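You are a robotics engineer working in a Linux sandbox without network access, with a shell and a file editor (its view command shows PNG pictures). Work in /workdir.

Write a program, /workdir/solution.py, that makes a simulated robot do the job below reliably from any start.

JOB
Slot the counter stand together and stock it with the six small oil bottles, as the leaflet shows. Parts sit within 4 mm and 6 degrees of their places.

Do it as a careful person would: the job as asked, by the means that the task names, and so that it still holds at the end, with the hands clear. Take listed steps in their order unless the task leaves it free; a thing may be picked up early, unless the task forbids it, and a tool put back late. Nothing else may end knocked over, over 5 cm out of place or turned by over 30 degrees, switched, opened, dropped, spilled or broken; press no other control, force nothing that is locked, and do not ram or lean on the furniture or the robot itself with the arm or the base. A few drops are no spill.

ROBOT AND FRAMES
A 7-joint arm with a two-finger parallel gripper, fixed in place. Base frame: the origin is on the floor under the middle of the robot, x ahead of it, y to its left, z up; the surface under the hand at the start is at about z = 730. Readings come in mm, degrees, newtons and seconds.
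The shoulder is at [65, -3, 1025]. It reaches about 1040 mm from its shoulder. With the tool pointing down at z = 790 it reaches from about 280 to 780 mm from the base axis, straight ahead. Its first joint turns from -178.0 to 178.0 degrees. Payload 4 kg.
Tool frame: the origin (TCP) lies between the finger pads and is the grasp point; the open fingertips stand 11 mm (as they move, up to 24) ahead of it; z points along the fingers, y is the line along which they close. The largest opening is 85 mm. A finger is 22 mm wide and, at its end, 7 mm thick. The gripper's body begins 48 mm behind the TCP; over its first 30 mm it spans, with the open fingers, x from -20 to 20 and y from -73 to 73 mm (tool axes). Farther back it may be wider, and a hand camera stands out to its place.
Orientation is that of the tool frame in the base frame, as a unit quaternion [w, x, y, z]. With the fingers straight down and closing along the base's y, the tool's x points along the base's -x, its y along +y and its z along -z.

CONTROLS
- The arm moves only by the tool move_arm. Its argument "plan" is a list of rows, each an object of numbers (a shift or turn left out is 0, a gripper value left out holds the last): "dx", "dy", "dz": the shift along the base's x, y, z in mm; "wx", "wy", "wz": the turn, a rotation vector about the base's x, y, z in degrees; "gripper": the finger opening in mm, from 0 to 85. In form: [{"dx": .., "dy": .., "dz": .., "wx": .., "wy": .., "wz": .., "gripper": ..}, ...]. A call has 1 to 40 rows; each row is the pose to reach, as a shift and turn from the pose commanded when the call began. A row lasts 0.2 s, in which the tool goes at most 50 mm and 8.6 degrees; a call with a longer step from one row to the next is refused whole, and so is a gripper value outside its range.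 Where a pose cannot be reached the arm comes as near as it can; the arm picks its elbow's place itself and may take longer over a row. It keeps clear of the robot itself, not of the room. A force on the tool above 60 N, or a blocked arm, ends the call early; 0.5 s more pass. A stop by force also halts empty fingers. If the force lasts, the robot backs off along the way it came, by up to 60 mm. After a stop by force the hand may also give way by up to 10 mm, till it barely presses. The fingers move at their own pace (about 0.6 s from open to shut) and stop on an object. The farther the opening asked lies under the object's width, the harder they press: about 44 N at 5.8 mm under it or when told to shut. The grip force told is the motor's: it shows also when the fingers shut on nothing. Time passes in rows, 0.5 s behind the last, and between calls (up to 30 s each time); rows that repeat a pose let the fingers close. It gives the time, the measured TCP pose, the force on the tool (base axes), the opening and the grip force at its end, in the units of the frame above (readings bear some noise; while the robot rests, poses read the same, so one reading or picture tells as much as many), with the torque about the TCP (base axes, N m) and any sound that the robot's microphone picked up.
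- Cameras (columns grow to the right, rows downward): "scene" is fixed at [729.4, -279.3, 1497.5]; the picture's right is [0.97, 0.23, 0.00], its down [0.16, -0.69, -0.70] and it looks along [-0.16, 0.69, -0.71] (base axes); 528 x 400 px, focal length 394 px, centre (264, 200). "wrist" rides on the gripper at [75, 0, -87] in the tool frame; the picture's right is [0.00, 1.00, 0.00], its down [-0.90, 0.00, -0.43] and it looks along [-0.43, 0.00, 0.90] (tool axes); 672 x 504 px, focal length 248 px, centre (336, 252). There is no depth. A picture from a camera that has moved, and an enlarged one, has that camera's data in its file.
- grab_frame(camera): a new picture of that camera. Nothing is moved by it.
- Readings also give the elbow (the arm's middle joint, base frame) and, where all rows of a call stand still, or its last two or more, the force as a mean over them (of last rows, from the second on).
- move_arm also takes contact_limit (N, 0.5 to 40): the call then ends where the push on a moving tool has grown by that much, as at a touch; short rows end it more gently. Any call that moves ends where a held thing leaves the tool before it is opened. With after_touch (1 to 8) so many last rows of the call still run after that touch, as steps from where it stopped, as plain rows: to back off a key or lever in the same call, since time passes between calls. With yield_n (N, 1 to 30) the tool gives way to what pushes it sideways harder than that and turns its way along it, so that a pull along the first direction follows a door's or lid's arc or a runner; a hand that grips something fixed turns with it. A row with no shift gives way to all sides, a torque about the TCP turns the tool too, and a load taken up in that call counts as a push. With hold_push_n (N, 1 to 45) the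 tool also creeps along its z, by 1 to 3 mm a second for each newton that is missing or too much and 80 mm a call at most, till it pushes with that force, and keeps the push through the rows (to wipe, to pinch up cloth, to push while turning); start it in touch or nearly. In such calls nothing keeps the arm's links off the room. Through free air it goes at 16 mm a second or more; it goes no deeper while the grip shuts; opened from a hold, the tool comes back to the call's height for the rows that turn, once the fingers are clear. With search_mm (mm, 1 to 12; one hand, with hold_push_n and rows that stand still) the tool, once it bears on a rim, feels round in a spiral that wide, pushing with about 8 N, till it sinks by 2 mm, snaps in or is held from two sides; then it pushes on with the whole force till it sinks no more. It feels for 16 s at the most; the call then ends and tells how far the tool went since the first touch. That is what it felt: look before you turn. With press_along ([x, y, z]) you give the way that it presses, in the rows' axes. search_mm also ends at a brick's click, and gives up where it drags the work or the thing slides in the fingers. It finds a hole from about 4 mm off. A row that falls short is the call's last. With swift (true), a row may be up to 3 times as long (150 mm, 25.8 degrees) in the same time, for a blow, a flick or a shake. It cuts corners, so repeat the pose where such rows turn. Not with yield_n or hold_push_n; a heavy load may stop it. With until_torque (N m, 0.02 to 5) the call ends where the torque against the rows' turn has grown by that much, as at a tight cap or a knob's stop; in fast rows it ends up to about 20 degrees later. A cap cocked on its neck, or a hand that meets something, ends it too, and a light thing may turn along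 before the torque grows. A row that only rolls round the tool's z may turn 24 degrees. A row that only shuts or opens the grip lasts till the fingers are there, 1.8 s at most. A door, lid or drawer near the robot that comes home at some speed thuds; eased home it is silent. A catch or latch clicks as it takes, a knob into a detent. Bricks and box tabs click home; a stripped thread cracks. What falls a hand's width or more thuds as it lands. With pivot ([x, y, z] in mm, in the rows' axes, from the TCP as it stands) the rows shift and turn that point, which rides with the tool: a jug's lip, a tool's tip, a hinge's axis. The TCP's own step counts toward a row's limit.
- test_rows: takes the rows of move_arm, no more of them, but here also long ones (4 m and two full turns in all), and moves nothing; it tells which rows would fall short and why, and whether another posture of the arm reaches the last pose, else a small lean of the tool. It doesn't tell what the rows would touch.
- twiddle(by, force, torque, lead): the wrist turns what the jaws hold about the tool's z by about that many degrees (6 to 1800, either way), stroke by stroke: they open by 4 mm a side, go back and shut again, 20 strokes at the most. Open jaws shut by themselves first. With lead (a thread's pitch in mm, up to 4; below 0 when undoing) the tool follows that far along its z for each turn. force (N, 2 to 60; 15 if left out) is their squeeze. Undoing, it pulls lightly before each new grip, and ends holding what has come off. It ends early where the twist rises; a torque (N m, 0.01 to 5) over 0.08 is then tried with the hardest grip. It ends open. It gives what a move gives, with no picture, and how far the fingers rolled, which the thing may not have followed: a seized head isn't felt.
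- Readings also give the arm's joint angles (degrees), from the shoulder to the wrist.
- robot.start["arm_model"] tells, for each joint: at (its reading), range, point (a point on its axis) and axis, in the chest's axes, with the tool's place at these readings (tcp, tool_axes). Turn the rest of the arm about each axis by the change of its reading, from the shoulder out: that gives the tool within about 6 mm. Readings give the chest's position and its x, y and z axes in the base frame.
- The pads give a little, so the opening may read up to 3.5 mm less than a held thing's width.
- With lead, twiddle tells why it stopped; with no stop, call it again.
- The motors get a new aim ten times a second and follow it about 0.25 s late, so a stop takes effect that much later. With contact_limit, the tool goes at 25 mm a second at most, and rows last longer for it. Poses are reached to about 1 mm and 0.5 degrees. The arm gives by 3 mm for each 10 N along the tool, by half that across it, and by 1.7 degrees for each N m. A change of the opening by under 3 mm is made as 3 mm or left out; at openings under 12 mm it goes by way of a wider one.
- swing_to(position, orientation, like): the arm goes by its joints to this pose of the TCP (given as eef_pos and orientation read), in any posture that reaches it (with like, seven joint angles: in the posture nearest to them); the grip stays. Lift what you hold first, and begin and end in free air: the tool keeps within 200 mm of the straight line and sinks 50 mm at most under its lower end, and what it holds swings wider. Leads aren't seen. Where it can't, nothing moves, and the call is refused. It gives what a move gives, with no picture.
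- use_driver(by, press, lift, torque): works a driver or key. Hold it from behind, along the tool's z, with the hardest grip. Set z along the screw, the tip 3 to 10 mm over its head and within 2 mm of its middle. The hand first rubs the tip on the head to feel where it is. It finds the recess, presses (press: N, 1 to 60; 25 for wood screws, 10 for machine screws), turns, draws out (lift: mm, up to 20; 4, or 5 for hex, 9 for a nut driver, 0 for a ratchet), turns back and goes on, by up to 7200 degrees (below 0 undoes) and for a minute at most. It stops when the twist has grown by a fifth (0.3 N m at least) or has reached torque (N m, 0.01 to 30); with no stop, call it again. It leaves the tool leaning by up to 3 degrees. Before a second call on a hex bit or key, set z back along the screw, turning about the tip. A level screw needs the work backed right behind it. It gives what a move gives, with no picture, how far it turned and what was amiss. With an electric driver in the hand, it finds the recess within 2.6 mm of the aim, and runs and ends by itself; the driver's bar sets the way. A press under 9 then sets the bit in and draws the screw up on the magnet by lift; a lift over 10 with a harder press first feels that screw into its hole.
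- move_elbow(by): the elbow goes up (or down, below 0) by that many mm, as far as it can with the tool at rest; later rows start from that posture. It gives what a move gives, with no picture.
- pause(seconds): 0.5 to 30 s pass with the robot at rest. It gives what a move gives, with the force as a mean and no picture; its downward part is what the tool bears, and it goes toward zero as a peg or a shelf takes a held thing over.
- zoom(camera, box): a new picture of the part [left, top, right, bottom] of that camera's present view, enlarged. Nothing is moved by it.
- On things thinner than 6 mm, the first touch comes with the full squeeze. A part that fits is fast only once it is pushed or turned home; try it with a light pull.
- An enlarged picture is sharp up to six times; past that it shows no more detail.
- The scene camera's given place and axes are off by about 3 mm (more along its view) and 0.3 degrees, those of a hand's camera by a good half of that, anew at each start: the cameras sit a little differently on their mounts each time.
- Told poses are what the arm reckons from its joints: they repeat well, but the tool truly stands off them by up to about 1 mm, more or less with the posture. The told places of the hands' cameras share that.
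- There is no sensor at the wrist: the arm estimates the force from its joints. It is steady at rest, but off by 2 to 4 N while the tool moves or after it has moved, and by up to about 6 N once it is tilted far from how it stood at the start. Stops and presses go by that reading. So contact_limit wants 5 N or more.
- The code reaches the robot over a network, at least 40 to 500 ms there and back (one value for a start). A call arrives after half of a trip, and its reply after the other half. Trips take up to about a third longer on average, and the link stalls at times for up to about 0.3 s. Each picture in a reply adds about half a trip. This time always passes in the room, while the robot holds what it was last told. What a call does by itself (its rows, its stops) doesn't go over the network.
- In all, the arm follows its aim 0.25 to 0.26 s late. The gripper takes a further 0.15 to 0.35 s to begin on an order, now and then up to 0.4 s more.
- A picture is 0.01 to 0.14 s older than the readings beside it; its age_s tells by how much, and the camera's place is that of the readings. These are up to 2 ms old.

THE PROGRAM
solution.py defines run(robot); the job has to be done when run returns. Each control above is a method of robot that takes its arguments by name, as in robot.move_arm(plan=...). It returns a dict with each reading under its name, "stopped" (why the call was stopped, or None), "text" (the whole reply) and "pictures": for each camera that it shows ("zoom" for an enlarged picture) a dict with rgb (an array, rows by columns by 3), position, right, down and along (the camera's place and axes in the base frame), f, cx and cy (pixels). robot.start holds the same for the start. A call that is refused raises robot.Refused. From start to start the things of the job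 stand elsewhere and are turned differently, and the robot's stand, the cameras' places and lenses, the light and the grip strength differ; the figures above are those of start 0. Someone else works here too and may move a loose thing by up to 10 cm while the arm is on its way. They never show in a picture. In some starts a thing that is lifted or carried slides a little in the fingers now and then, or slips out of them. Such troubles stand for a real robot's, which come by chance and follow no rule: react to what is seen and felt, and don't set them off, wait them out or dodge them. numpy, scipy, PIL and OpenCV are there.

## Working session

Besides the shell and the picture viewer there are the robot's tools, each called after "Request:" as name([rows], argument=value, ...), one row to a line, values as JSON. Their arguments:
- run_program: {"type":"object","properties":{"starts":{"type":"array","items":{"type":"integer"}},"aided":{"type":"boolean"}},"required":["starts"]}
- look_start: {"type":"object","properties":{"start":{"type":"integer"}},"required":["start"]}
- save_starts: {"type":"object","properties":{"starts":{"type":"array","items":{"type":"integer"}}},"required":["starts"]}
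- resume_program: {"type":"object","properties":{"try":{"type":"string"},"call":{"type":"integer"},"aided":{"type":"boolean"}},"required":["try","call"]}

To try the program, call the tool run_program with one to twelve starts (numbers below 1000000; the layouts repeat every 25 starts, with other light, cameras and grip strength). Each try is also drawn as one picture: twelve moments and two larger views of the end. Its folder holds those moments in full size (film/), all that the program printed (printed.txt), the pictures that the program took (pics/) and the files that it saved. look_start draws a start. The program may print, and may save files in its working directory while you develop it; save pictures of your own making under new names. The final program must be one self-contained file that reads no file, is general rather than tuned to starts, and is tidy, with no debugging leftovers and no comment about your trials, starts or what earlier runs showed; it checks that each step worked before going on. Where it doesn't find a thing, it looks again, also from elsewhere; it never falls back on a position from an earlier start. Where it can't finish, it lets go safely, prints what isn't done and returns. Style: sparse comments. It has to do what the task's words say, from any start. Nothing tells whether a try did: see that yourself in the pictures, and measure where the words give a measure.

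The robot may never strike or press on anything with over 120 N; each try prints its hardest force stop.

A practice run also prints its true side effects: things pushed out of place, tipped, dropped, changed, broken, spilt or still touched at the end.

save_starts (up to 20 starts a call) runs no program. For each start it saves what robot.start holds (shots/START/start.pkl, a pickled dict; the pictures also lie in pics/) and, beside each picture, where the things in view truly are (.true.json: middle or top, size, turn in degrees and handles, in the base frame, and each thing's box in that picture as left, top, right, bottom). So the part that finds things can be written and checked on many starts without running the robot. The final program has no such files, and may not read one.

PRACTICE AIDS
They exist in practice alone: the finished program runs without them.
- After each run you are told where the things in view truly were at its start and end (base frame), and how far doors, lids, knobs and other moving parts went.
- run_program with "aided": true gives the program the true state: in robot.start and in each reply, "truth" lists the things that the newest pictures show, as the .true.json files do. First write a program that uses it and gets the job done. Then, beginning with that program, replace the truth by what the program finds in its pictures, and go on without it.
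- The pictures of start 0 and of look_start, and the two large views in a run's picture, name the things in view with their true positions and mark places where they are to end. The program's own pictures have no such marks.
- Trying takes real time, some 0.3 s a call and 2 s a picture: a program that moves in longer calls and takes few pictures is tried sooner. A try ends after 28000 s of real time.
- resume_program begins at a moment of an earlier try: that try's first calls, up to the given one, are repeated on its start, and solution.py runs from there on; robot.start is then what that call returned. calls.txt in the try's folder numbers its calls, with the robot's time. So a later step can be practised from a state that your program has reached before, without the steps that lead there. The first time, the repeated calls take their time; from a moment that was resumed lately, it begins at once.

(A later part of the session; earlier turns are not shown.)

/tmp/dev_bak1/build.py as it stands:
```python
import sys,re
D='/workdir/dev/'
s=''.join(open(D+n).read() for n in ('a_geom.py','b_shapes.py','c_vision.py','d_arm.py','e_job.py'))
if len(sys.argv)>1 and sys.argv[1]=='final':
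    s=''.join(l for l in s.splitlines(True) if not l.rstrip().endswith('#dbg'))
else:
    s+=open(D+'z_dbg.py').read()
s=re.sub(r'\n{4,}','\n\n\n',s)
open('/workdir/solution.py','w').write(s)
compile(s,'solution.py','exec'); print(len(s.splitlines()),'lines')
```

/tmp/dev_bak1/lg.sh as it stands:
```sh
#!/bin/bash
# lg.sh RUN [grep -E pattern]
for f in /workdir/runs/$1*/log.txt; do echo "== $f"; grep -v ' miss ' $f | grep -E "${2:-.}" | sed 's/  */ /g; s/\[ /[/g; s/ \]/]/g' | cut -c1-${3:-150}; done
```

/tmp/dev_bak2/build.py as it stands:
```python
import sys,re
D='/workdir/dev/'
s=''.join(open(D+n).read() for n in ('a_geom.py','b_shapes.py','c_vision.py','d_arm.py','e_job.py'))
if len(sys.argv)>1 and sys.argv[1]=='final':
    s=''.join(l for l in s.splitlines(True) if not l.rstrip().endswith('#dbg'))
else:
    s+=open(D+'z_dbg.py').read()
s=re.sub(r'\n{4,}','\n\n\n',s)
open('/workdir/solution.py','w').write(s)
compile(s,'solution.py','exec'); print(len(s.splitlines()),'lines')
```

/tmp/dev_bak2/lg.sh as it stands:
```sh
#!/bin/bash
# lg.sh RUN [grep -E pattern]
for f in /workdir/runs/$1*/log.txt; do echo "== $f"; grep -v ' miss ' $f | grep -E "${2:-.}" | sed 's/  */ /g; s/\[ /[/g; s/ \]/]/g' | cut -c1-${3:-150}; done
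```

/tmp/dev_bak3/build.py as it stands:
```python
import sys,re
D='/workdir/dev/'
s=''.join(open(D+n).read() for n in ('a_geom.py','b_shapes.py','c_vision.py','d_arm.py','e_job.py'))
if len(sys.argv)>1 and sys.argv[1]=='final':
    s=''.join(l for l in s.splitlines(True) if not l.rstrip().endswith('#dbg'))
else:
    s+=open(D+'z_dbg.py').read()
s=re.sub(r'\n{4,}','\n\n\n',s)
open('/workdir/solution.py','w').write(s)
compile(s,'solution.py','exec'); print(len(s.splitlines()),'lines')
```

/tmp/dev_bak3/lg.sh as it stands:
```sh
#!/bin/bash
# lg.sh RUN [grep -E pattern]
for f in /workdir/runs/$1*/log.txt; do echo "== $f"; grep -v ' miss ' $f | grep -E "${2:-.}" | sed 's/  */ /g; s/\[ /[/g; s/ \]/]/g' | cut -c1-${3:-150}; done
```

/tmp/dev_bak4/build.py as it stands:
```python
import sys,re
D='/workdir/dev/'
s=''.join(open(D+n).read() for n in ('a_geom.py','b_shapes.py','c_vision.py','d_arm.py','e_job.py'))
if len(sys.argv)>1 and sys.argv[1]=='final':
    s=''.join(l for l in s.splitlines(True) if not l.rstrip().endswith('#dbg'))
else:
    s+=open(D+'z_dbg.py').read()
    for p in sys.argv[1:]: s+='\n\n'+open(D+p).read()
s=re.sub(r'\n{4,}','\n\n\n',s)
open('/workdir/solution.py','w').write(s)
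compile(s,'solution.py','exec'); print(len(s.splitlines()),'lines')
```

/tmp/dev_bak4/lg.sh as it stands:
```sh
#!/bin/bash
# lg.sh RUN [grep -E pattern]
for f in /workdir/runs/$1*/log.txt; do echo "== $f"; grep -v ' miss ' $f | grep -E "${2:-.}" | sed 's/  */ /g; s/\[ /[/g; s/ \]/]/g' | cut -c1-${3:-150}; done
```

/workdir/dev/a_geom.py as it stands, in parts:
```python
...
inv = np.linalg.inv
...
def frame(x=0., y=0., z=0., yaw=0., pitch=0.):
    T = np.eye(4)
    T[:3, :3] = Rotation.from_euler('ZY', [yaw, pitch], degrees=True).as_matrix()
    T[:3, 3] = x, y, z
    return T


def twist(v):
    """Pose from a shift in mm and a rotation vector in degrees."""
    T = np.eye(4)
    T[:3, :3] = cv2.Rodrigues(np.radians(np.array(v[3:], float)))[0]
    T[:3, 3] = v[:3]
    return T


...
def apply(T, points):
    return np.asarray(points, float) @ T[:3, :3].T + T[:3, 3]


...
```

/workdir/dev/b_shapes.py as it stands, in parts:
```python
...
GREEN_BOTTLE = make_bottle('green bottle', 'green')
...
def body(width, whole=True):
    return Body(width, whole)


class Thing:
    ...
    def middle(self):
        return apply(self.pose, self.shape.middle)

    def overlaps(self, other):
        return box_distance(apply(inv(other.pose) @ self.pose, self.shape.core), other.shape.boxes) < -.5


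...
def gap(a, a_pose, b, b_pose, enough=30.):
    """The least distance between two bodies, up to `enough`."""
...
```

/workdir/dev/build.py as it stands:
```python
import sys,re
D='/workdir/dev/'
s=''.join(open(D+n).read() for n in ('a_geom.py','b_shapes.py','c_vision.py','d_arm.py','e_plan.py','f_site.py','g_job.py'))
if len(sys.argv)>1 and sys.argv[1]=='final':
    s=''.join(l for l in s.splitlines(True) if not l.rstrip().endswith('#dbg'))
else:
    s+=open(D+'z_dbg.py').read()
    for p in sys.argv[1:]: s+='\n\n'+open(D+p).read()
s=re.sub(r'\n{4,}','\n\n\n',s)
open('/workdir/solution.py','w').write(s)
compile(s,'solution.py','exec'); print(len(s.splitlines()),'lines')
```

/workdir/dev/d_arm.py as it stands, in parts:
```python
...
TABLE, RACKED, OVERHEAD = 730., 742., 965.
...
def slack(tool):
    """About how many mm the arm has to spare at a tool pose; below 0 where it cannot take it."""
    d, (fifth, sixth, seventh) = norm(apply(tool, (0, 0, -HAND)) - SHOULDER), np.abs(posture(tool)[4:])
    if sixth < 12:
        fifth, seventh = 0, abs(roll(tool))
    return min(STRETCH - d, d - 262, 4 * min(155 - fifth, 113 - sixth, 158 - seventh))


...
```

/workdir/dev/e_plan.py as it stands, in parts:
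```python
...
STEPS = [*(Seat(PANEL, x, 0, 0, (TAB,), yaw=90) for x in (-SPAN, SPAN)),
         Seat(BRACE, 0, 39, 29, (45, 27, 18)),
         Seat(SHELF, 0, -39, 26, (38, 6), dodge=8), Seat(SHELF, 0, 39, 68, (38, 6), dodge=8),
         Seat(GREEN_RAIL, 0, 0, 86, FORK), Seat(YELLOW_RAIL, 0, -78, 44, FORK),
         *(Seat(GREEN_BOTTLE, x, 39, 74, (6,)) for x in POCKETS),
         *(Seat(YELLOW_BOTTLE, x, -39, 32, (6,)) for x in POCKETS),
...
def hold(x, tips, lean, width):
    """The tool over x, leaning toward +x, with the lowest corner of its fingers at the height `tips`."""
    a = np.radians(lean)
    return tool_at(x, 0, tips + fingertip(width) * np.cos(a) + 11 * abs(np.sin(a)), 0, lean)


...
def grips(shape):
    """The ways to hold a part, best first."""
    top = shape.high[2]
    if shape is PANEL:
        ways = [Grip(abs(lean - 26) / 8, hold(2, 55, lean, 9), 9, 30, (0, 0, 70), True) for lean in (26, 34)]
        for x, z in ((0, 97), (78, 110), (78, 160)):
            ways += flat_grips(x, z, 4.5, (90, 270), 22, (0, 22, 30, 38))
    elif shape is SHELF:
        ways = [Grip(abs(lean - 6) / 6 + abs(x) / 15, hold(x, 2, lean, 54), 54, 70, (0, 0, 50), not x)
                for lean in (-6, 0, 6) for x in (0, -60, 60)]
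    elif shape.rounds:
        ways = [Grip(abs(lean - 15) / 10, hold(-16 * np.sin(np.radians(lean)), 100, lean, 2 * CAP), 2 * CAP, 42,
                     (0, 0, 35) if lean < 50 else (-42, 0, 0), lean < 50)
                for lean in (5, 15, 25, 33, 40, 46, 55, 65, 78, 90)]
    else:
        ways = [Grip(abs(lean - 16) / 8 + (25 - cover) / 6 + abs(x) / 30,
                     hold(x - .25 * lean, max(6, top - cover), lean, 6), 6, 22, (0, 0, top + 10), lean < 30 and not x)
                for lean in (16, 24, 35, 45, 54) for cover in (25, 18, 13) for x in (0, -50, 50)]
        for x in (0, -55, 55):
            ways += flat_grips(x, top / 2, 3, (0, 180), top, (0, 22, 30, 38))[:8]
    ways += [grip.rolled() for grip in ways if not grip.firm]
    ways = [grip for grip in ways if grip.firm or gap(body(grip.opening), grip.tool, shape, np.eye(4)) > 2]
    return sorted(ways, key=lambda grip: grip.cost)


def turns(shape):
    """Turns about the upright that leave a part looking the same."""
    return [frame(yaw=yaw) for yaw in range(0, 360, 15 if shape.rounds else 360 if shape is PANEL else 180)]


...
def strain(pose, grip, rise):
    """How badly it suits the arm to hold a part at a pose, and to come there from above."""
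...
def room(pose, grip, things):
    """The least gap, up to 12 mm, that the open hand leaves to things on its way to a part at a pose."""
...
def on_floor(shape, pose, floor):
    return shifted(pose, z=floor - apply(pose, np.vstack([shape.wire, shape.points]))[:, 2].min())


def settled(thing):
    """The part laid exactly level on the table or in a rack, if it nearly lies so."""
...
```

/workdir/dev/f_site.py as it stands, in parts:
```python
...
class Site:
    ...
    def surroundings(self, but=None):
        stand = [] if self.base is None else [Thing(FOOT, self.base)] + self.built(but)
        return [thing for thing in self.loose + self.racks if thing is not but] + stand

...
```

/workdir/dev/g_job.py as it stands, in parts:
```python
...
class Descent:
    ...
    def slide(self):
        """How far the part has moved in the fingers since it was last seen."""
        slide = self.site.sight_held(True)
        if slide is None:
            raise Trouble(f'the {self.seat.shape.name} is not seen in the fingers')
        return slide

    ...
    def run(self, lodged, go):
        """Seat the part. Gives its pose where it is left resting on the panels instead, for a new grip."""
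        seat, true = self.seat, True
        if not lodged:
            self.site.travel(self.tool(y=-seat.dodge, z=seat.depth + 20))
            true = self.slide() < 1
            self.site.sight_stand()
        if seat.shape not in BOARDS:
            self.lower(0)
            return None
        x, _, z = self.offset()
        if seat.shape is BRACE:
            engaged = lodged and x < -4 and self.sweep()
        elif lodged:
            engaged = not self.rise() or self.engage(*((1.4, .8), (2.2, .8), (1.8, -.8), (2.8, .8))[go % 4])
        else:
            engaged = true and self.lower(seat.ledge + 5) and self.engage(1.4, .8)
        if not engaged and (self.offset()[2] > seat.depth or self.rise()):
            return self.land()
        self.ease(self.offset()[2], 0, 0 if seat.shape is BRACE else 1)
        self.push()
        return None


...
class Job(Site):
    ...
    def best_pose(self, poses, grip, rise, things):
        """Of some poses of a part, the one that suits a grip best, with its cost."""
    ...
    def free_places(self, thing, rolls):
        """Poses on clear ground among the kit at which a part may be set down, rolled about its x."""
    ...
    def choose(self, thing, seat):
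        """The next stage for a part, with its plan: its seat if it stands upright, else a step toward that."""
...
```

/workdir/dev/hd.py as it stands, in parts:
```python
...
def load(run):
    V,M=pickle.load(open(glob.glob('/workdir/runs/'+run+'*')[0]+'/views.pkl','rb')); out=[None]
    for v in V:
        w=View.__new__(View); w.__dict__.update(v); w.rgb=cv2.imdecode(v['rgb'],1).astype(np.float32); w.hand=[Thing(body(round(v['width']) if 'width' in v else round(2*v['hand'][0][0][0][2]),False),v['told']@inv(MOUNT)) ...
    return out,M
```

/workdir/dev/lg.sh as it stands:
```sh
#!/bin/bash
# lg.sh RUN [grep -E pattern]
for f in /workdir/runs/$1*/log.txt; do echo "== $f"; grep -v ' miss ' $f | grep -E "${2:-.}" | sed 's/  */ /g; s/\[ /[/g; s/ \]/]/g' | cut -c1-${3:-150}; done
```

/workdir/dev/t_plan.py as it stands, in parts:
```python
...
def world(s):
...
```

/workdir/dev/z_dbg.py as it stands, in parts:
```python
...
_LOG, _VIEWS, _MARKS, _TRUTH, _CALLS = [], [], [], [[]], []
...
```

```bash
cd /workdir; cat > /tmp/prof.py <<'E'
__name__='x'
exec(open('/workdir/dev/t_plan.py').read())
for s,k in ((3,6),(5,5),(0,5),(10,5)):
    job=world(s)
    for seat in STEPS[:k]:
        c=[t for t in job.loose if t.shape is seat.shape]; job.loose.remove(c[0]); job.done[seat]=seat.pose
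    seat=STEPS[k]; th=[t for t in job.loose if t.shape is seat.shape][0]; oth=job.surroundings(th)
    g=[g for g in grips(seat.shape) if g.firm][3]
    p=max([th.pose@t for t in turns(seat.shape)],key=lambda p: slack(p@g.tool))
    print(s,seat.shape.name,[(o.shape.name,round(float(room(p,g,[o])),1),apply(inv(p),o.middle()).round()) for o in oth if room(p,g,[o])<12])
E
timeout 100 python /tmp/prof.py | cut -c1-300; dev/lg.sh 021_start3 'pick|TROUB' | head -12
```

```text
3 yellow rail [('yellow bottle', 0.6, array([-17.,  76.,  46.]))]
5 green rail [('sign board', 2.6, array([ 1., 42., 28.])), ('green bottle', -2.0, array([-33., -73.,  46.]))]
0 green rail [('sign board', 2.6, array([ 0., 42., 28.]))]
10 green rail [('sign board', 2.6, array([ 0., 41., 28.])), ('green bottle', -1.8, array([-41., -70.,  46.]))]
== /workdir/runs/021_start3/log.txt
[16|55] pick side panel [2. 0. 81.56] lean 26
[23|84] pick side panel [2. 0. 81.56] lean 26
[30|113] pick cross brace [-4. 0. 37.22] lean 16
[40|183] pick shelf [0. 0. 23.23] lean 6
[47|214] pick shelf [0. 0. 23.23] lean 6
[54|246] pick green rail [-4. 0. 41.22] lean 16
[61|277] pick yellow rail [-4. 0. 41.22] lean 16
[68|308] pick green bottle [-4.14 0. 125.94] lean 15
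[70|318] TROUBLE a part slipped out of the fingers ('green bottle', array([753.65, 6.19, 754.5]))
[75|342] pick green bottle [-4.14 0. 125.94] lean 15
[80|368] pick green bottle [-4.14 0. 125.94] lean 15
```

```bash
cd /workdir; python - <<'E'
p='/workdir/dev/e_plan.py'; s=open(p).read()
s=s.replace("""abs(x) / 30,
                     hold(x - .25 * lean, max(6, top - cover), lean, 6), 6, 22, (0, 0, top + 10), lean < 30 and not x)
                for lean in (16, 24, 35, 45, 54) for cover in (25, 18, 13) for x in (0, -50, 50)]""","""abs(x) / 10,
                     hold(x - .25 * lean, max(6, top - cover), lean, 6), 6, 22, (0, 0, top + 10), lean < 30)
                for lean in (16, 24, 35, 45, 54) for cover in (25, 18, 13) for x in (0, -25, 25, -50, 50)]""")
open(p,'w').write(s)
p='/workdir/dev/g_job.py'; s=open(p).read()
s=s.replace("            true = self.slide() < 1\n","            true = self.slide() < 1 and abs(inv(self.site.load.pose)[0, 3]) < 12\n")
open(p,'w').write(s)
E
timeout 500 python -u dev/t_plan.py
cat > dev/t_tumble.py <<'E'
__name__='x'
exec(open('/workdir/dev/t_plan.py').read())
k=int(sys.argv[1]); rng=np.random.default_rng(k); stats=collections.Counter()
for s in range(12):
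  out=[]; t0=time.time()
  for rep in range(int(sys.argv[2])):
    job=world(s); seat=STEPS[k]; shape=seat.shape
    for st in STEPS[:k]:
        c=[t for t in job.loose if t.shape is st.shape]
        if c: job.loose.remove(c[0])
        job.done[st]=st.pose
    th=[t for t in job.loose if t.shape is shape][0]; home=th.middle()
    while True:
        t=rng.random(); p=home*t+(1-t)*job.base[:3,3]+rng.normal(0,70,3)
        th.pose=on_floor(shape,frame(*p,rng.uniform(0,360))@twist((0,0,0,rng.choice((-90,90)),0,0))@frame(*-shape.middle),TABLE)
        if all(gap(shape,th.pose,o.shape,o.pose)>1 and not th.overlaps(o) for o in job.surroundings(th)) and cv2.pointPolygonTest(job.ground,tuple(map(float,th.middle()[:2])),True)>-20: break
    th.pose=settled(th).pose; seq=''
    for _ in range(5):
        try: stage,g,pose,place=job.choose(th,seat)
        except Trouble: seq+='X'; break
        c=_LOG[-1].split()[-1]
        if stage=='seat': seq+='S'; break
        seq+=f"{stage[0] if stage=='end' or place[2,2]>.9 else 'f'}{float(c):.0f}"
        if stage=='end':
            tool=place@g.tool; n=place[:3,1]*np.sign(place[:3,1]@tool[:3,2]); pv=apply(place,shape.middle)-(0,0,107)
            place=twist(np.r_[pv,21*np.cross((0,0,1),n)])@frame(*-pv)@place
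        th.pose=place
    out.append(seq); stats[seq[-1]]+=1
  print(s,' '.join(out),round(time.time()-t0),flush=True)
print(stats)
E
(timeout 500 python -u dev/t_tumble.py 2 3 > /tmp/t2.txt 2>&1 &) ; timeout 500 python -u dev/t_tumble.py 8 3; cat /tmp/t2.txt
```

```text
0 2 s26/0.1 s26/0.3 s16/1.7 s6/1.4 s6/1.8 s16/4.8 s16/2.1 s15/0.3 s15/0.3 s33/2.0 s15/0.3 s15/0.4 s15/0.4 s16/2.0 1
1 2 s26/0.1 s26/0.3 s16/1.7 s6/1.3 s6/1.8 s16/4.8 s16/2.1 s25/1.1 s15/0.3 s15/0.4 s15/0.1 s25/1.3 s15/0.3 s16/1.5 1
2 2 s26/0.2 s26/0.3 s16/1.8 s6/2.6 s6/2.0 s16/4.9 s16/2.2 s25/1.1 s15/0.4 s15/0.3 s15/0.1 s15/0.4 s15/0.4 s16/1.0 1
3 2 s26/0.2 s26/0.8 s16/1.6 s6/1.0 s6/1.8 s16/4.7 s16/6.9 s15/0.2 s25/1.2 s15/0.4 s15/0.1 s15/0.4 s15/0.2 s16/0.8 1
4 2 s26/0.9 s26/0.7 s16/1.2 s6/0.9 s6/1.2 s16/4.3 s16/1.5 s46/3.2 s15/0.3 s33/2.6 s15/0.1 s15/0.1 s15/0.2 s16/0.4 1
5 2 s26/0.1 s26/0.5 s16/1.7 s6/1.6 s6/3.5 s16/7.3 s16/2.1 s15/0.1 s40/2.9 s15/0.4 s15/0.1 s15/0.3 s15/0.4 s16/1.8 1
6 2 s26/0.1 s26/0.4 s16/1.8 s6/1.5 s6/1.8 s16/4.9 s16/2.2 s15/0.1 s25/1.2 s15/0.4 s15/0.1 s15/0.4 s15/0.5 s16/1.0 1
7 2 s26/0.1 s26/0.6 s16/1.7 s6/1.3 s6/2.4 s16/4.7 s16/3.0 s15/0.1 s15/0.6 s15/0.2 s15/0.1 s15/0.2 s15/0.4 s16/1.0 1
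8 2 s26/0.1 s26/0.7 s16/1.6 s6/1.1 s6/1.5 s16/4.8 s16/2.0 s25/1.1 s25/1.2 s15/0.2 s15/0.1 s15/0.4 s15/0.2 s16/0.9 1
9 2 s26/0.3 s26/0.4 s16/2.0 s6/1.4 s6/1.8 s16/4.8 s16/2.4 s15/0.0 s15/0.2 s15/0.5 s15/0.3 s15/0.4 s15/0.5 s16/0.9 1
10 2 s26/0.1 s26/0.5 s16/1.7 s6/1.2 s6/1.7 s16/6.4 s16/2.1 s15/0.1 s15/0.5 s15/0.3 s15/0.1 s15/0.4 s15/0.4 s16/1.0 1
11 2 s26/0.2 s26/0.6 s16/1.8 s6/1.0 s6/1.9 s16/4.8 s16/2.2 s15/0.3 s15/0.3 s15/0.4 s15/0.1 s15/0.3 s15/0.4 s16/1.5 1
0 a12S X a14S 1
1 X X X 1
2 a6S X X 1
3 a9S a10S a8S 2
4 X X X 1
5 X X X 1
6 X a9S X 1
7 a8S a15S a8S 2
8 X a8S a10S 1
9 a9S X a10S 2
10 X a8S a8S 2
11 X X a14S 1
Counter({'X': 19, 'S': 17})
0 X X X 2
1 X e5a15S X 3
2 f4e7a7S f6f7f9e7a8 f4e7a7S 7
3 X e9a13S e10a13S 3
4 X e5a4S e6a4S 2
```

```bash
cd /workdir; cat /tmp/t2.txt; cat > /tmp/prof.py <<'E'
__name__='x'
exec(open('/workdir/dev/t_plan.py').read())
job=world(1); shape=GREEN_BOTTLE
for yaw in (0,60,120,180,240,300):
    th=settled(Thing(shape,on_floor(shape,frame(560,0,0,yaw)@twist((0,0,0,90,0,0)),TABLE)))
    out=[]
    for g in grips(shape):
        if not g.firm:
            p=th.pose; tool=p@g.tool; hand=body(g.opening).wire
            out.append((lean(g.tool),round(slack(tool)),round(float(apply(tool,hand)[:,2].min()-TABLE)),round(float(strain(p,g,25)),1)))
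    print(yaw,out)
pl=job.free_places(th,(0,)); print(len(pl))
for g in grips(shape):
    if not g.firm: print(lean(g.tool),g.cost,sum(np.isfinite(strain(p,g,25)) for p in pl),job.best_pose(pl,g,25,job.surroundings())[0])
E
timeout 100 python /tmp/prof.py | cut -c1-300
```

```text
0 X X X 2
1 X e5a15S X 3
2 f4e7a7S f6f7f9e7a8 f4e7a7S 7
3 X e9a13S e10a13S 3
4 X e5a4S e6a4S 2
5 X e4a7S e8a7S 3
6 e6a7S X e6a7S 4
7 e6a6S e6a4S X 3
0 [(55, 141, 8, 0.6), (55, 74, 8, 0.9), (65, 164, 9, 0.6), (65, 98, 9, 0.9), (78, 191, 11, 0.6), (78, 149, 11, 0.9), (90, 209, 13, 0.6), (90, 209, 13, 0.9)]
60 [(55, -51, 8, inf), (55, -51, 8, inf), (65, -4, 9, inf), (65, -5, 9, inf), (78, 61, 11, 0.2), (78, -6, 11, inf), (90, 123, 13, 0.2), (90, 11, 13, 3.2)]
120 [(55, -51, 8, inf), (55, -51, 8, inf), (65, -4, 9, inf), (65, -5, 9, inf), (78, 61, 11, 0.2), (78, -6, 11, inf), (90, 123, 13, 0.2), (90, 11, 13, 3.2)]
180 [(55, 141, 8, 0.6), (55, 74, 8, 0.9), (65, 164, 9, 0.6), (65, 98, 9, 0.9), (78, 191, 11, 0.6), (78, 149, 11, 0.9), (90, 209, 13, 0.6), (90, 209, 13, 0.9)]
240 [(55, 21, 8, 2.2), (55, -80, 8, inf), (65, 48, 9, 2.2), (65, -8, 9, inf), (78, 96, 11, 2.2), (78, 96, 11, 0.3), (90, 63, 13, 2.2), (90, 149, 13, 0.3)]
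300 [(55, 21, 8, 2.2), (55, -80, 8, inf), (65, 48, 9, 2.2), (65, -8, 9, inf), (78, 96, 11, 2.2), (78, 96, 11, 0.3), (90, 63, 13, 2.2), (90, 149, 13, 0.3)]
150
55 4.0 54 0.7515504593370317
55 4.5 59 1.0575518931762098
65 5.0 46 1.2431469469509242
65 5.5 53 2.0817785924659384
78 6.3 33 1.303765980526185
78 6.8 49 2.1090272440007936
90 7.5 25 3.1736887124409368
90 8.0 46 inf
```

```bash
cd /workdir; python - <<'E'
p='/workdir/dev/t_tumble.py'; s=open(p).read()
s=s.replace("        except Trouble: seq+='X'; break\n","""        except Trouble:
            seq+='X'
            if len(sys.argv)>3:
                oth=job.surroundings(th); ps=[(room(th.pose@t,g,oth),th.pose@t,g) for g in grips(shape) for t in turns(shape) if np.isfinite(strain(th.pose@t,g,25))]
                T=inv(job.base)@th.pose
                if ps:
                    r,p,g=max(ps,key=lambda x:x[0]); print('   ',len(ps),round(r,1),apply(T,shape.middle).round(),[(o.shape.name,round(float(room(p,g,[o])),1),round(float(gap(shape,p,o.shape,o.pose)))) for o in oth if room(p,g,[o])<2])
                else: print('    none',apply(T,shape.middle).round())
            break
""")
open(p,'w').write(s)
E
(timeout 500 python -u dev/t_tumble.py 2 2 v > /tmp/t2.txt 2>&1 &) ; timeout 500 python -u dev/t_tumble.py 8 2 v | cut -c1-200; sleep 20; cut -c1-200 /tmp/t2.txt
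```

```text
    21 0.4 [ 33. 166.  19.] [('foot', 0.4, 14), ('side panel', -22.2, 30)]
0 a12S X 1
    21 0.2 [335.  -8.  19.] [('sign board', 0.2, 30), ('rack', -3.7, 1)]
    8 -0.9 [145. 143.  19.] [('side panel', -0.3, 30), ('shelf', -0.9, 30)]
1 X X 1
    23 -1.3 [ 184. -100.   19.] [('foot', -1.3, 1), ('yellow rail', -2.7, 30)]
2 X a7S 1
    18 0.7 [ 136. -168.   19.] [('sign board', 0.7, 30), ('rack', -4.7, 9), ('side panel', 1.0, 30)]
3 a6S X 1
    17 -1.3 [-105.  147.   19.] [('foot', -1.3, 5), ('side panel', -7.4, 22)]
    none [-201.  183.   19.]
4 X X 1
    17 -7.0 [-22. 135.  19.] [('foot', -7.0, 5), ('side panel', -17.9, 30), ('shelf', -8.3, 30)]
    none [258. 177.  19.]
5 X X 1
    none [152. 162.  19.]
6 X a8S 1
    19 -2.2 [ 281. -218.   19.] [('sign board', -2.2, 16)]
    17 -3.9 [ 175. -244.   19.] [('sign board', -3.9, 5)]
7 X X 1
    none [301.  57.  19.]
8 X a11S 1
    23 -5.5 [ 257. -159.   19.] [('green bottle', -5.5, 13)]
9 a13S X 1
10 a8S a13S 2
11 a8S a7S 1
Counter({'X': 14, 'S': 10})
    none [-293.  139.    3.]
    28 0.0 [-71. 134.   3.] [('foot', 0.0, 17), ('side panel', -2.5, 28)]
0 X X 2
    none [-111.  202.    3.]
    26 -2.3 [-212.  134.    3.] [('yellow rail', -2.3, 6), ('rack', -4.3, 11), ('side panel', -6.1, 25)]
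1 X X 1
2 f4e7a7S f6f7f9e7a8 6
    16 0.5 [-163.   50.    3.] [('rack', 0.5, 10), ('foot', -4.2, 9), ('side panel', -5.8, 30)]
    40 -7.8 [  1. 121.   3.] [('foot', -7.8, 3), ('side panel', -19.8, 17)]
3 X X 1
4 e9a4S e6a3S 2
    26 4.6 [-41. 139.   3.] []
5 f8X e8a7S 3
6 e4a7S e6a7S 3
7 e6a6S e6a4S 3
    16 -0.6 [-167.  -18.    3.] [('yellow bottle', -0.6, 14), ('foot', -9.6, 2), ('side panel', -6.7, 30)]
8 e9a11S X 2
    26 12.0 [-262.   96.    3.] []
    32 0.7 [-346.  -60.    3.] [('yellow rail', 0.7, 6), ('yellow bottle', -12.0, 13)]
9 X X 2
    48 -2.0 [-54. 123.   3.] [('yellow rail', -2.0, 30), ('foot', -7.8, 7), ('side panel', -1.0, 22)]
10 e7a15S X 2
    48 3.5 [-138. -120.    3.] []
11 e8a7S X 3
Counter({'X': 12, 'S': 11, '8': 1})
```

```bash
cd /workdir; python dev/build.py; grep -h "TROUBLE a part\|LIES" runs/*/log.txt | cut -c1-150
```

```text
1829 lines
[76|269] TROUBLE a part slipped out of the fingers ('shelf', array([318.73, 232.2 , 850.  ]))
[76|272]    LIES side panel [494.0, 364.0, 842.0] -44.0 4
[76|272]    LIES side panel [631.0, 233.0, 842.0] -44.0 4
[86|374] TROUBLE a part slipped out of the fingers ('green bottle', array([822.43, 233.85, 812.48]))
[108|486] TROUBLE a part slipped out of the fingers ('yellow bottle', array([342.87, 674.66, 754.41]))
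[108|489]    LIES small palm oil bottle [306.0, 718.0, 749.0] 70.0 90
[53|219] TROUBLE a part slipped out of the fingers ('shelf', array([527.94, 420.16, 814.67]))
[53|222]    LIES bottle shelf [517.0, 402.0, 815.0] 144.0 6
[60|238] TROUBLE a part slipped out of the fingers ('shelf', array([363.01, 206.27, 754.2 ]))
[102|429] TROUBLE a part slipped out of the fingers ('green bottle', array([665.48, -16.06, 754.5 ]))
[70|318] TROUBLE a part slipped out of the fingers ('green bottle', array([753.65,   6.19, 754.5 ]))
[45|200] TROUBLE a part slipped out of the fingers ('shelf', array([338.61, 274.55, 752.  ]))
[125|566] TROUBLE a part slipped out of the fingers ('sign board', array([681.01, 186.54, 941.89]))
[125|569]    LIES sign board [702.0, 197.0, 743.0] 41.0 69
```

Request:
run_program(starts=[26,28], aided=true)

```text
start 26: the program ran to its end; ended at 2628 s after 1352 calls; force stops 0; side effects: none; picture: runs/026_start26/film.png
truly, at the start (base frame, mm): stand foot middle [508.0, 387.0, 740.0], turned -37.0 degrees; side panel middle [395.0, 527.0, 845.0], turned -41.0 degrees; side panel middle [611.0, 246.0, 845.0], turned -45.0 degrees; cross brace middle [364.0, 554.0, 760.0], turned 49.0 degrees; yellow price rail middle [332.0, 582.0, 756.0], turned 49.0 degrees; green price rail middle [670.0, 187.0, 756.0], turned 45.0 degrees; sign board middle [641.0, 216.0, 769.0], turned 45.0 degrees; bottle shelf middle [219.0, 414.0, 736.0], turned -44.0 degrees; small palm oil bottle middle [249.0, 728.0, 788.0], turned -92.0 degrees; small palm oil bottle middle [204.0, 584.0, 788.0], turned -141.0 degrees; small palm oil bottle middle [429.0, 725.0, 788.0], turned 40.0 degrees; bottle shelf middle [432.0, 228.0, 736.0], turned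 -45.0 degrees; small coconut oil bottle middle [667.0, 77.0, 788.0], turned 178.0 degrees; small coconut oil bottle middle [752.0, 141.0, 788.0], turned -125.0 degrees; small coconut oil bottle middle [811.0, 351.0, 788.0], turned 85.0 degrees; board holder middle [641.0, 216.0, 742.0], turned -45.0 degrees
truly, at the end (base frame, mm): stand foot middle [498.0, 389.0, 740.0], turned -37.0 degrees; side panel middle [428.0, 442.0, 842.0], turned -37.0 degrees; side panel middle [580.0, 329.0, 842.0], turned -37.0 degrees; cross brace middle [524.0, 419.0, 788.0], turned -37.0 degrees; yellow price rail middle [332.0, 582.0, 756.0], turned 49.0 degrees; green price rail middle [657.0, 190.0, 756.0], turned 47.0 degrees; sign board middle [672.0, 177.0, 769.0], turned 46.0 degrees; bottle shelf middle [525.0, 418.0, 813.0], turned 143.0 degrees; small palm oil bottle middle [249.0, 728.0, 788.0], turned -92.0 degrees; small palm oil bottle middle [204.0, 584.0, 788.0], turned -141.0 degrees; small palm oil bottle middle [429.0, 725.0, 788.0], turned 40.0 degrees; bottle shelf middle [477.0, 357.0, 771.0], turned -37.0 degrees; small coconut oil bottle middle [667.0, 77.0, 788.0], turned 178.0 degrees; small coconut oil bottle middle [752.0, 141.0, 788.0], turned -125.0 degrees; small coconut oil bottle middle [811.0, 351.0, 788.0], turned 85.0 degrees; pan rest middle [63.0, 657.0, 807.0], turned -135.0 degrees
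lies side panel [436.0, 437.0, 842.0] 4
lies side panel [588.0, 324.0, 842.0] 4
lies side panel [430.0, 440.0, 842.0] 4
lies side panel [582.0, 327.0, 842.0] 4
lies side panel [430.0, 439.0, 842.0] 4
lies side panel [582.0, 327.0, 842.0] 4
lies side panel [428.0, 442.0, 842.0] 4
lies side panel [580.0, 329.0, 842.0] 4
lies green price rail [657.0, 190.0, 756.0] 90
Stopped: the arm was stopped: it fell short
Stopped: the arm was stopped: it fell short
['[57|253] TROUBLE the shelf was not gripped None', "[96|392] TROUBLE the green rail does not go in ('green rail', array([507.33, 384.57, 856.2", '[135|527] TROUBLE the green rail was not gripped None', '[168|638] TROUBLE the green rail was not gripped None', '[201|749] TROUBLE the green rail was not gripped None', "[237|869] TROUBLE the green rail does not go in ('green rail', array([507.23, 384.52, 857."] 5 done
views 367 time 2628.3 cpu 462
Not done: green rail is not in its place
Not done: yellow rail is not in its place
Not done: green bottle is not in its place
Not done: green bottle is not in its place
Not done: green bottle is not in its place
Not done: yellow bottle is not in its place
Not done: yellow bottle is not in its place
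Not done: yellow bottle is not in its place
Not done: sign board is not in its place

start 28: the program ran to its end; ended at 1817 s after 741 calls; force stops 0; side effects: none; picture: runs/026_start28/film.png
truly, at the start (base frame, mm): stand foot middle [515.0, 273.0, 740.0], turned 149.0 degrees; side panel middle [321.0, 386.0, 845.0], turned -40.0 degrees; side panel middle [640.0, 104.0, 845.0], turned -49.0 degrees; cross brace middle [288.0, 413.0, 760.0], turned 50.0 degrees; yellow price rail middle [256.0, 440.0, 756.0], turned 50.0 degrees; green price rail middle [695.0, 41.0, 756.0], turned 41.0 degrees; sign board middle [667.0, 73.0, 769.0], turned 41.0 degrees; bottle shelf middle [294.0, 204.0, 736.0], turned -50.0 degrees; small palm oil bottle middle [187.0, 476.0, 788.0], turned -163.0 degrees; small palm oil bottle middle [286.0, 616.0, 788.0], turned 9.0 degrees; small palm oil bottle middle [353.0, 587.0, 788.0], turned 115.0 degrees; bottle shelf middle [462.0, 39.0, 736.0], turned -49.0 degrees; small coconut oil bottle middle [753.0, 6.0, 788.0], turned -83.0 degrees; small coconut oil bottle middle [567.0, -84.0, 788.0], turned -9.0 degrees; small coconut oil bottle middle [856.0, 105.0, 788.0], turned 160.0 degrees; board holder middle [667.0, 73.0, 742.0], turned -49.0 degrees
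truly, at the end (base frame, mm): stand foot middle [513.0, 273.0, 740.0], turned 149.0 degrees; side panel middle [439.0, 317.0, 842.0], turned -31.0 degrees; side panel middle [601.0, 219.0, 842.0], turned -31.0 degrees; cross brace middle [535.0, 304.0, 793.0], turned -31.0 degrees; yellow price rail middle [256.0, 440.0, 756.0], turned 50.0 degrees; green price rail middle [694.0, 41.0, 756.0], turned 41.0 degrees; sign board middle [667.0, 73.0, 769.0], turned 41.0 degrees; bottle shelf middle [294.0, 204.0, 736.0], turned -50.0 degrees; small palm oil bottle middle [187.0, 476.0, 788.0], turned -163.0 degrees; small palm oil bottle middle [286.0, 616.0, 788.0], turned 9.0 degrees; small palm oil bottle middle [353.0, 587.0, 788.0], turned 115.0 degrees; bottle shelf middle [462.0, 39.0, 736.0], turned -49.0 degrees; small coconut oil bottle middle [753.0, 6.0, 788.0], turned -83.0 degrees; small coconut oil bottle middle [567.0, -84.0, 788.0], turned -9.0 degrees; small coconut oil bottle middle [856.0, 105.0, 788.0], turned 160.0 degrees; board holder middle [667.0, 73.0, 742.0], turned -49.0 degrees
Stopped: the cross brace was not found
['[45|201] TROUBLE the cross brace does not sit in its place None', '[73|288] TROUBLE the cross brace was not found None', '[97|363] TROUBLE the cross brace was not found None', '[121|438] TROUBLE the cross brace was not found None', '[145|513] TROUBLE the cross brace was not found None', '[169|588] TROUBLE the cross brace was not found None'] 2 done
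views 217 time 1816.5 cpu 735
Not done: cross brace is not in its place
Not done: shelf is not in its place
Not done: shelf is not in its place
Not done: green rail is not in its place
Not done: yellow rail is not in its place
Not done: green bottle is not in its place
Not done: green bottle is not in its place
Not done: green bottle is not in its place
Not done: yellow bottle is not in its place
Not done: yellow bottle is not in its place
Not done: yellow bottle is not in its place
Not done: sign board is not in its place
```

```bash
cd /workdir; for s in 26 28; do awk '/stage seat cross brace/{f=1} f' runs/026_start$s/log.txt | grep -v ' miss ' | sed 's/  */ /g; s/\[ /[/g; s/ \]/]/g' | cut -c1-150 | head -44; done
```

```text
[30|114] stage seat cross brace 1
[30|116] fingers 30 30.5 
[30|117] swing [34.4, 23.5, -2.5, 68.7, 0.7, 87.9, -0.3] [36. 23. 0. 69. 0. 88. 0.] [-0.19 0.06 0.33 0.29 -0.15 -0.18] 
[30|117] pick cross brace [-4. 0. 37.22] lean 16 firm [63. 50. 0. 85. 8. 30. -20.]
[30|118] fingers 22 22.3 
[31|122] sight [1.03 1.05 -0. 0. 0. 0.07] 0.98 err [0.9 -1.1 0.] tilt 0
[33|127] sight [0.23 0.06 -0. 0. 0. 0.01] 0.96 err [0.7 -1.1 0.] tilt 0
[33|128] fingers 0 6.0 
[33|128] width 6.0 [-0.1 -0.4 0.5] 20.6
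[35|134] in hand [-0. -0.05 -0.19 0. 0. -0.27] 0.98 err [0.2 0.1 0.3] tilt 0
[36|135] stand [0.06 0.47 0. 0. 0. 0.07] 0.91
[36|137] eased 1.4 [-7.73 0.67 42.26] lag -0.1 [-1.5 -0.6 -0.6] False
[36|138] eased 1.4 [-7.39 0.08 35.86] lag 1.5 [-0.2 3.1 1.9] False
[36|139] eased 1.4 [-7.35 0.58 26.47] lag 0.9 [-1.3 0.9 1.7] False
[36|140] eased 1.4 [-6.98 0.2 22.35] lag 0.8 [-0.6 3.7 0.6] False
[36|141] eased 1.4 [-6.69 0.41 21.26] lag 1.3 [-1.2 1.3 1.5] False
[36|142] landed [-6.96 0.31 17.96] [-1.7 2.1 4.4]
[36|144] fingers 22 22.1 
[36|145] plan 1.4
[36|145] stage lodged cross brace 2
[36|147] fingers 30 30.0 
[36|148] swing [41.6, 23.2, -1.3, 69.0, 0.6, 87.5, -0.2] [43. 23. 0. 69. 0. 88. 0.] [0.12 0.34 0.23 -0.08 0.21 0.01] 
[36|148] pick cross brace [-4. 0. 37.22] lean 16 firm [34. 59. 0. 54. -16. 73. 114.]
[36|149] fingers 22 22.1 
[37|153] sight [0.49 0.92 -0. 0. 0. 0.08] 1.0 err [-0.3 -1.9 0.] tilt 1
[39|158] sight [0.06 0.26 -0. 0. 0. -0.03] 1.0 err [-0.4 -2.2 0.] tilt 1
[39|159] fingers 0 6.0 
[39|159] width 6.0 [0.1 -0.2 0.2] 20.2
[39|160] swept [-7.58 0.22 17.9] [-0.2 -0.8 2.2] [0.21, 0.05, -0.07] False
[39|161] swept [3.62 -0. 16.82] [-3.6 1.6 -0.6] [0.11, -0.24, -0.06] False
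[39|162] swept [3.51 0.12 14.99] [-1.9 0.5 1.3] [0.01, -0.22, 0.01] False
[39|163] swept [2.28 -0.02 14.77] [2. -1.5 0.4] [-0.06, -0.34, 0.11] False
[39|164] swept [2.39 0.06 14.48] [2. -2.6 2.2] [0.06, -0.15, 0.09] False
[39|167] eased 1.4 [-7.86 0.3 22.89] lag 0.4 [-0.4 -2.7 1.] False
[39|168] eased 1.4 [-6.26 0.16 22.2] lag 2.2 [-0.9 -1.9 2.2] False
[39|169] CAUGHT cross brace [-6.39 0.01 22.21]
[41|172] in hand [0. 0.55 -4.1 0. 0. -0.05] 0.92 err [0.2 -1.6 4.5] tilt 3
[41|173] landed [-6.43 0.03 18.3] [-1.8 -3.2 2.5]
[41|175] fingers 22 22.1 
[41|176] plan 1.5
[41|176] stage lodged cross brace 3
[41|178] fingers 30 30.0 
[41|179] swing [42.4, 23.3, 0.7, 69.0, -0.3, 87.7, 0.2] [42. 23. 0. 69. -0. 88. 0.] [0.45 -0.37 0.5 0. 0. 0.08] 
[41|179] pick cross brace [-4. 0. 37.22] lean 16 firm [34. 59. 0. 54. -16. 73. 114.]
[30|114] stage seat cross brace 1
[30|116] fingers 30 30.4 
[30|117] swing [18.8, 23.7, -1.4, 68.3, 0.3, 88.2, -0.1] [20. 23. 0. 69. 0. 88. 0.] [0.31 0.09 0.02 0.25 -0.07 -0.09] 
[30|117] pick cross brace [-4. 0. 37.22] lean 16 firm [64. 37. 0. 119. 23. 10. -36.]
[30|118] fingers 22 22.4 
[31|122] sight [0.44 0.35 0. 0. 0. 0.17] 0.97 err [1.6 0.4 0.] tilt 0
[33|127] sight [0.36 -0.02 0. 0. 0. 0.01] 0.95 err [1.2 0.4 0.] tilt 0
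[33|128] fingers 0 5.9 
[33|128] width 5.9 [-0.2 -1.2 0.2] 42.5
[35|134] in hand [-0. 0.6 -0.37 -0. 0. -0.23] 0.98 err [0.8 1.4 0.5] tilt 0
[36|135] stand [0.54 0.3 0. 0. 0. 0.05] 0.94
[36|137] eased 1.4 [-7.71 0.51 42.64] lag 0.2 [0.7 -1. 0.2] False
[36|138] eased 1.4 [-6.37 0.06 35.75] lag 1.3 [1.5 0.4 1.6] False
[36|139] eased 1.4 [-8.1 0.54 26.05] lag 0.4 [1.4 -3.8 1.6] False
[36|140] eased 1.4 [-7.11 0.32 22.35] lag 0.7 [1.7 -0.6 1.] False
[36|141] eased 1.4 [-6.89 0.15 20.64] lag 0.6 [1. -0.5 1.8] False
[36|142] landed [-7.09 0.5 17.84] [0.1 -2.1 4.7]
[36|144] fingers 22 22.1 
[36|145] plan 1.4
[36|145] stage lodged cross brace 2
[36|147] fingers 30 30.0 
[36|148] swing [32.7, 23.4, -2.0, 68.8, 1.1, 87.7, -0.8] [34. 23. 0. 69. -0. 88. 0.] [-0.05 -0.42 0.34 -0.25 0.04 0.01] 
[36|148] pick cross brace [-4. 0. 37.22] lean 16 firm [26. 53. 0. 68. -14. 69. 130.]
[36|149] fingers 22 22.1 
[37|153] sight [0.5 0.91 0. 0. 0. -0.01] 1.0 err [-0.2 -2.8 0.] tilt 1
[39|158] sight [-0.04 -0.15 0. 0. 0. 0.02] 0.99 err [-0.1 -2.7 0.] tilt 1
[39|159] fingers 0 5.9 
[39|159] width 5.9 [0.8 0.2 1.5] 43.2
[39|160] swept [-7.43 0.14 18.] [0.1 -0.4 3.9] [0.12, -0.05, -0.08] False
[39|161] swept [4.02 0. 16.42] [-2.3 1.4 2.3] [0.03, 0.07, 0.01] False
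[39|162] swept [4.15 0.11 15.3] [-0.4 0.9 2.4] [0.09, -0.01, 0.01] False
[39|163] swept [1.92 -0.3 14.47] [3.9 -2. 0.6] [0.03, 0.03, -0.02] False
[39|164] swept [2.03 -0.01 14.08] [2.7 -3.1 2.7] [0.1, -0.01, -0.04] False
[39|167] eased 1.4 [-6.65 0.32 23.] lag 0.4 [1.3 -4.6 1.6] False
[39|168] eased 1.4 [-5.95 0.11 21.29] lag 1.3 [2.2 -2.4 3.1] False
[39|169] landed [-6.16 0.23 17.81] [0.8 -4.1 6.6]
[39|171] fingers 22 22.1 
[39|172] plan 1.6
[39|172] stage lodged cross brace 3
[39|174] fingers 30 30.0 
[39|175] swing [31.5, 23.6, -1.9, 68.3, 0.7, 88.3, -0.2] [33. 23. 0. 69. 0. 88. 0.] [0.19 -0.06 -0.53 0.14 -0.08 -0.36] 
[39|175] pick cross brace [-4. 0. 37.22] lean 16 firm [26. 52. 0. 69. -14. 69. 130.]
[39|176] fingers 22 22.1 
[40|180] sight [-0.68 0.22 0. 0. -0. 0.07] 0.99 err [-0.4 -2.5 0.] tilt 1
```

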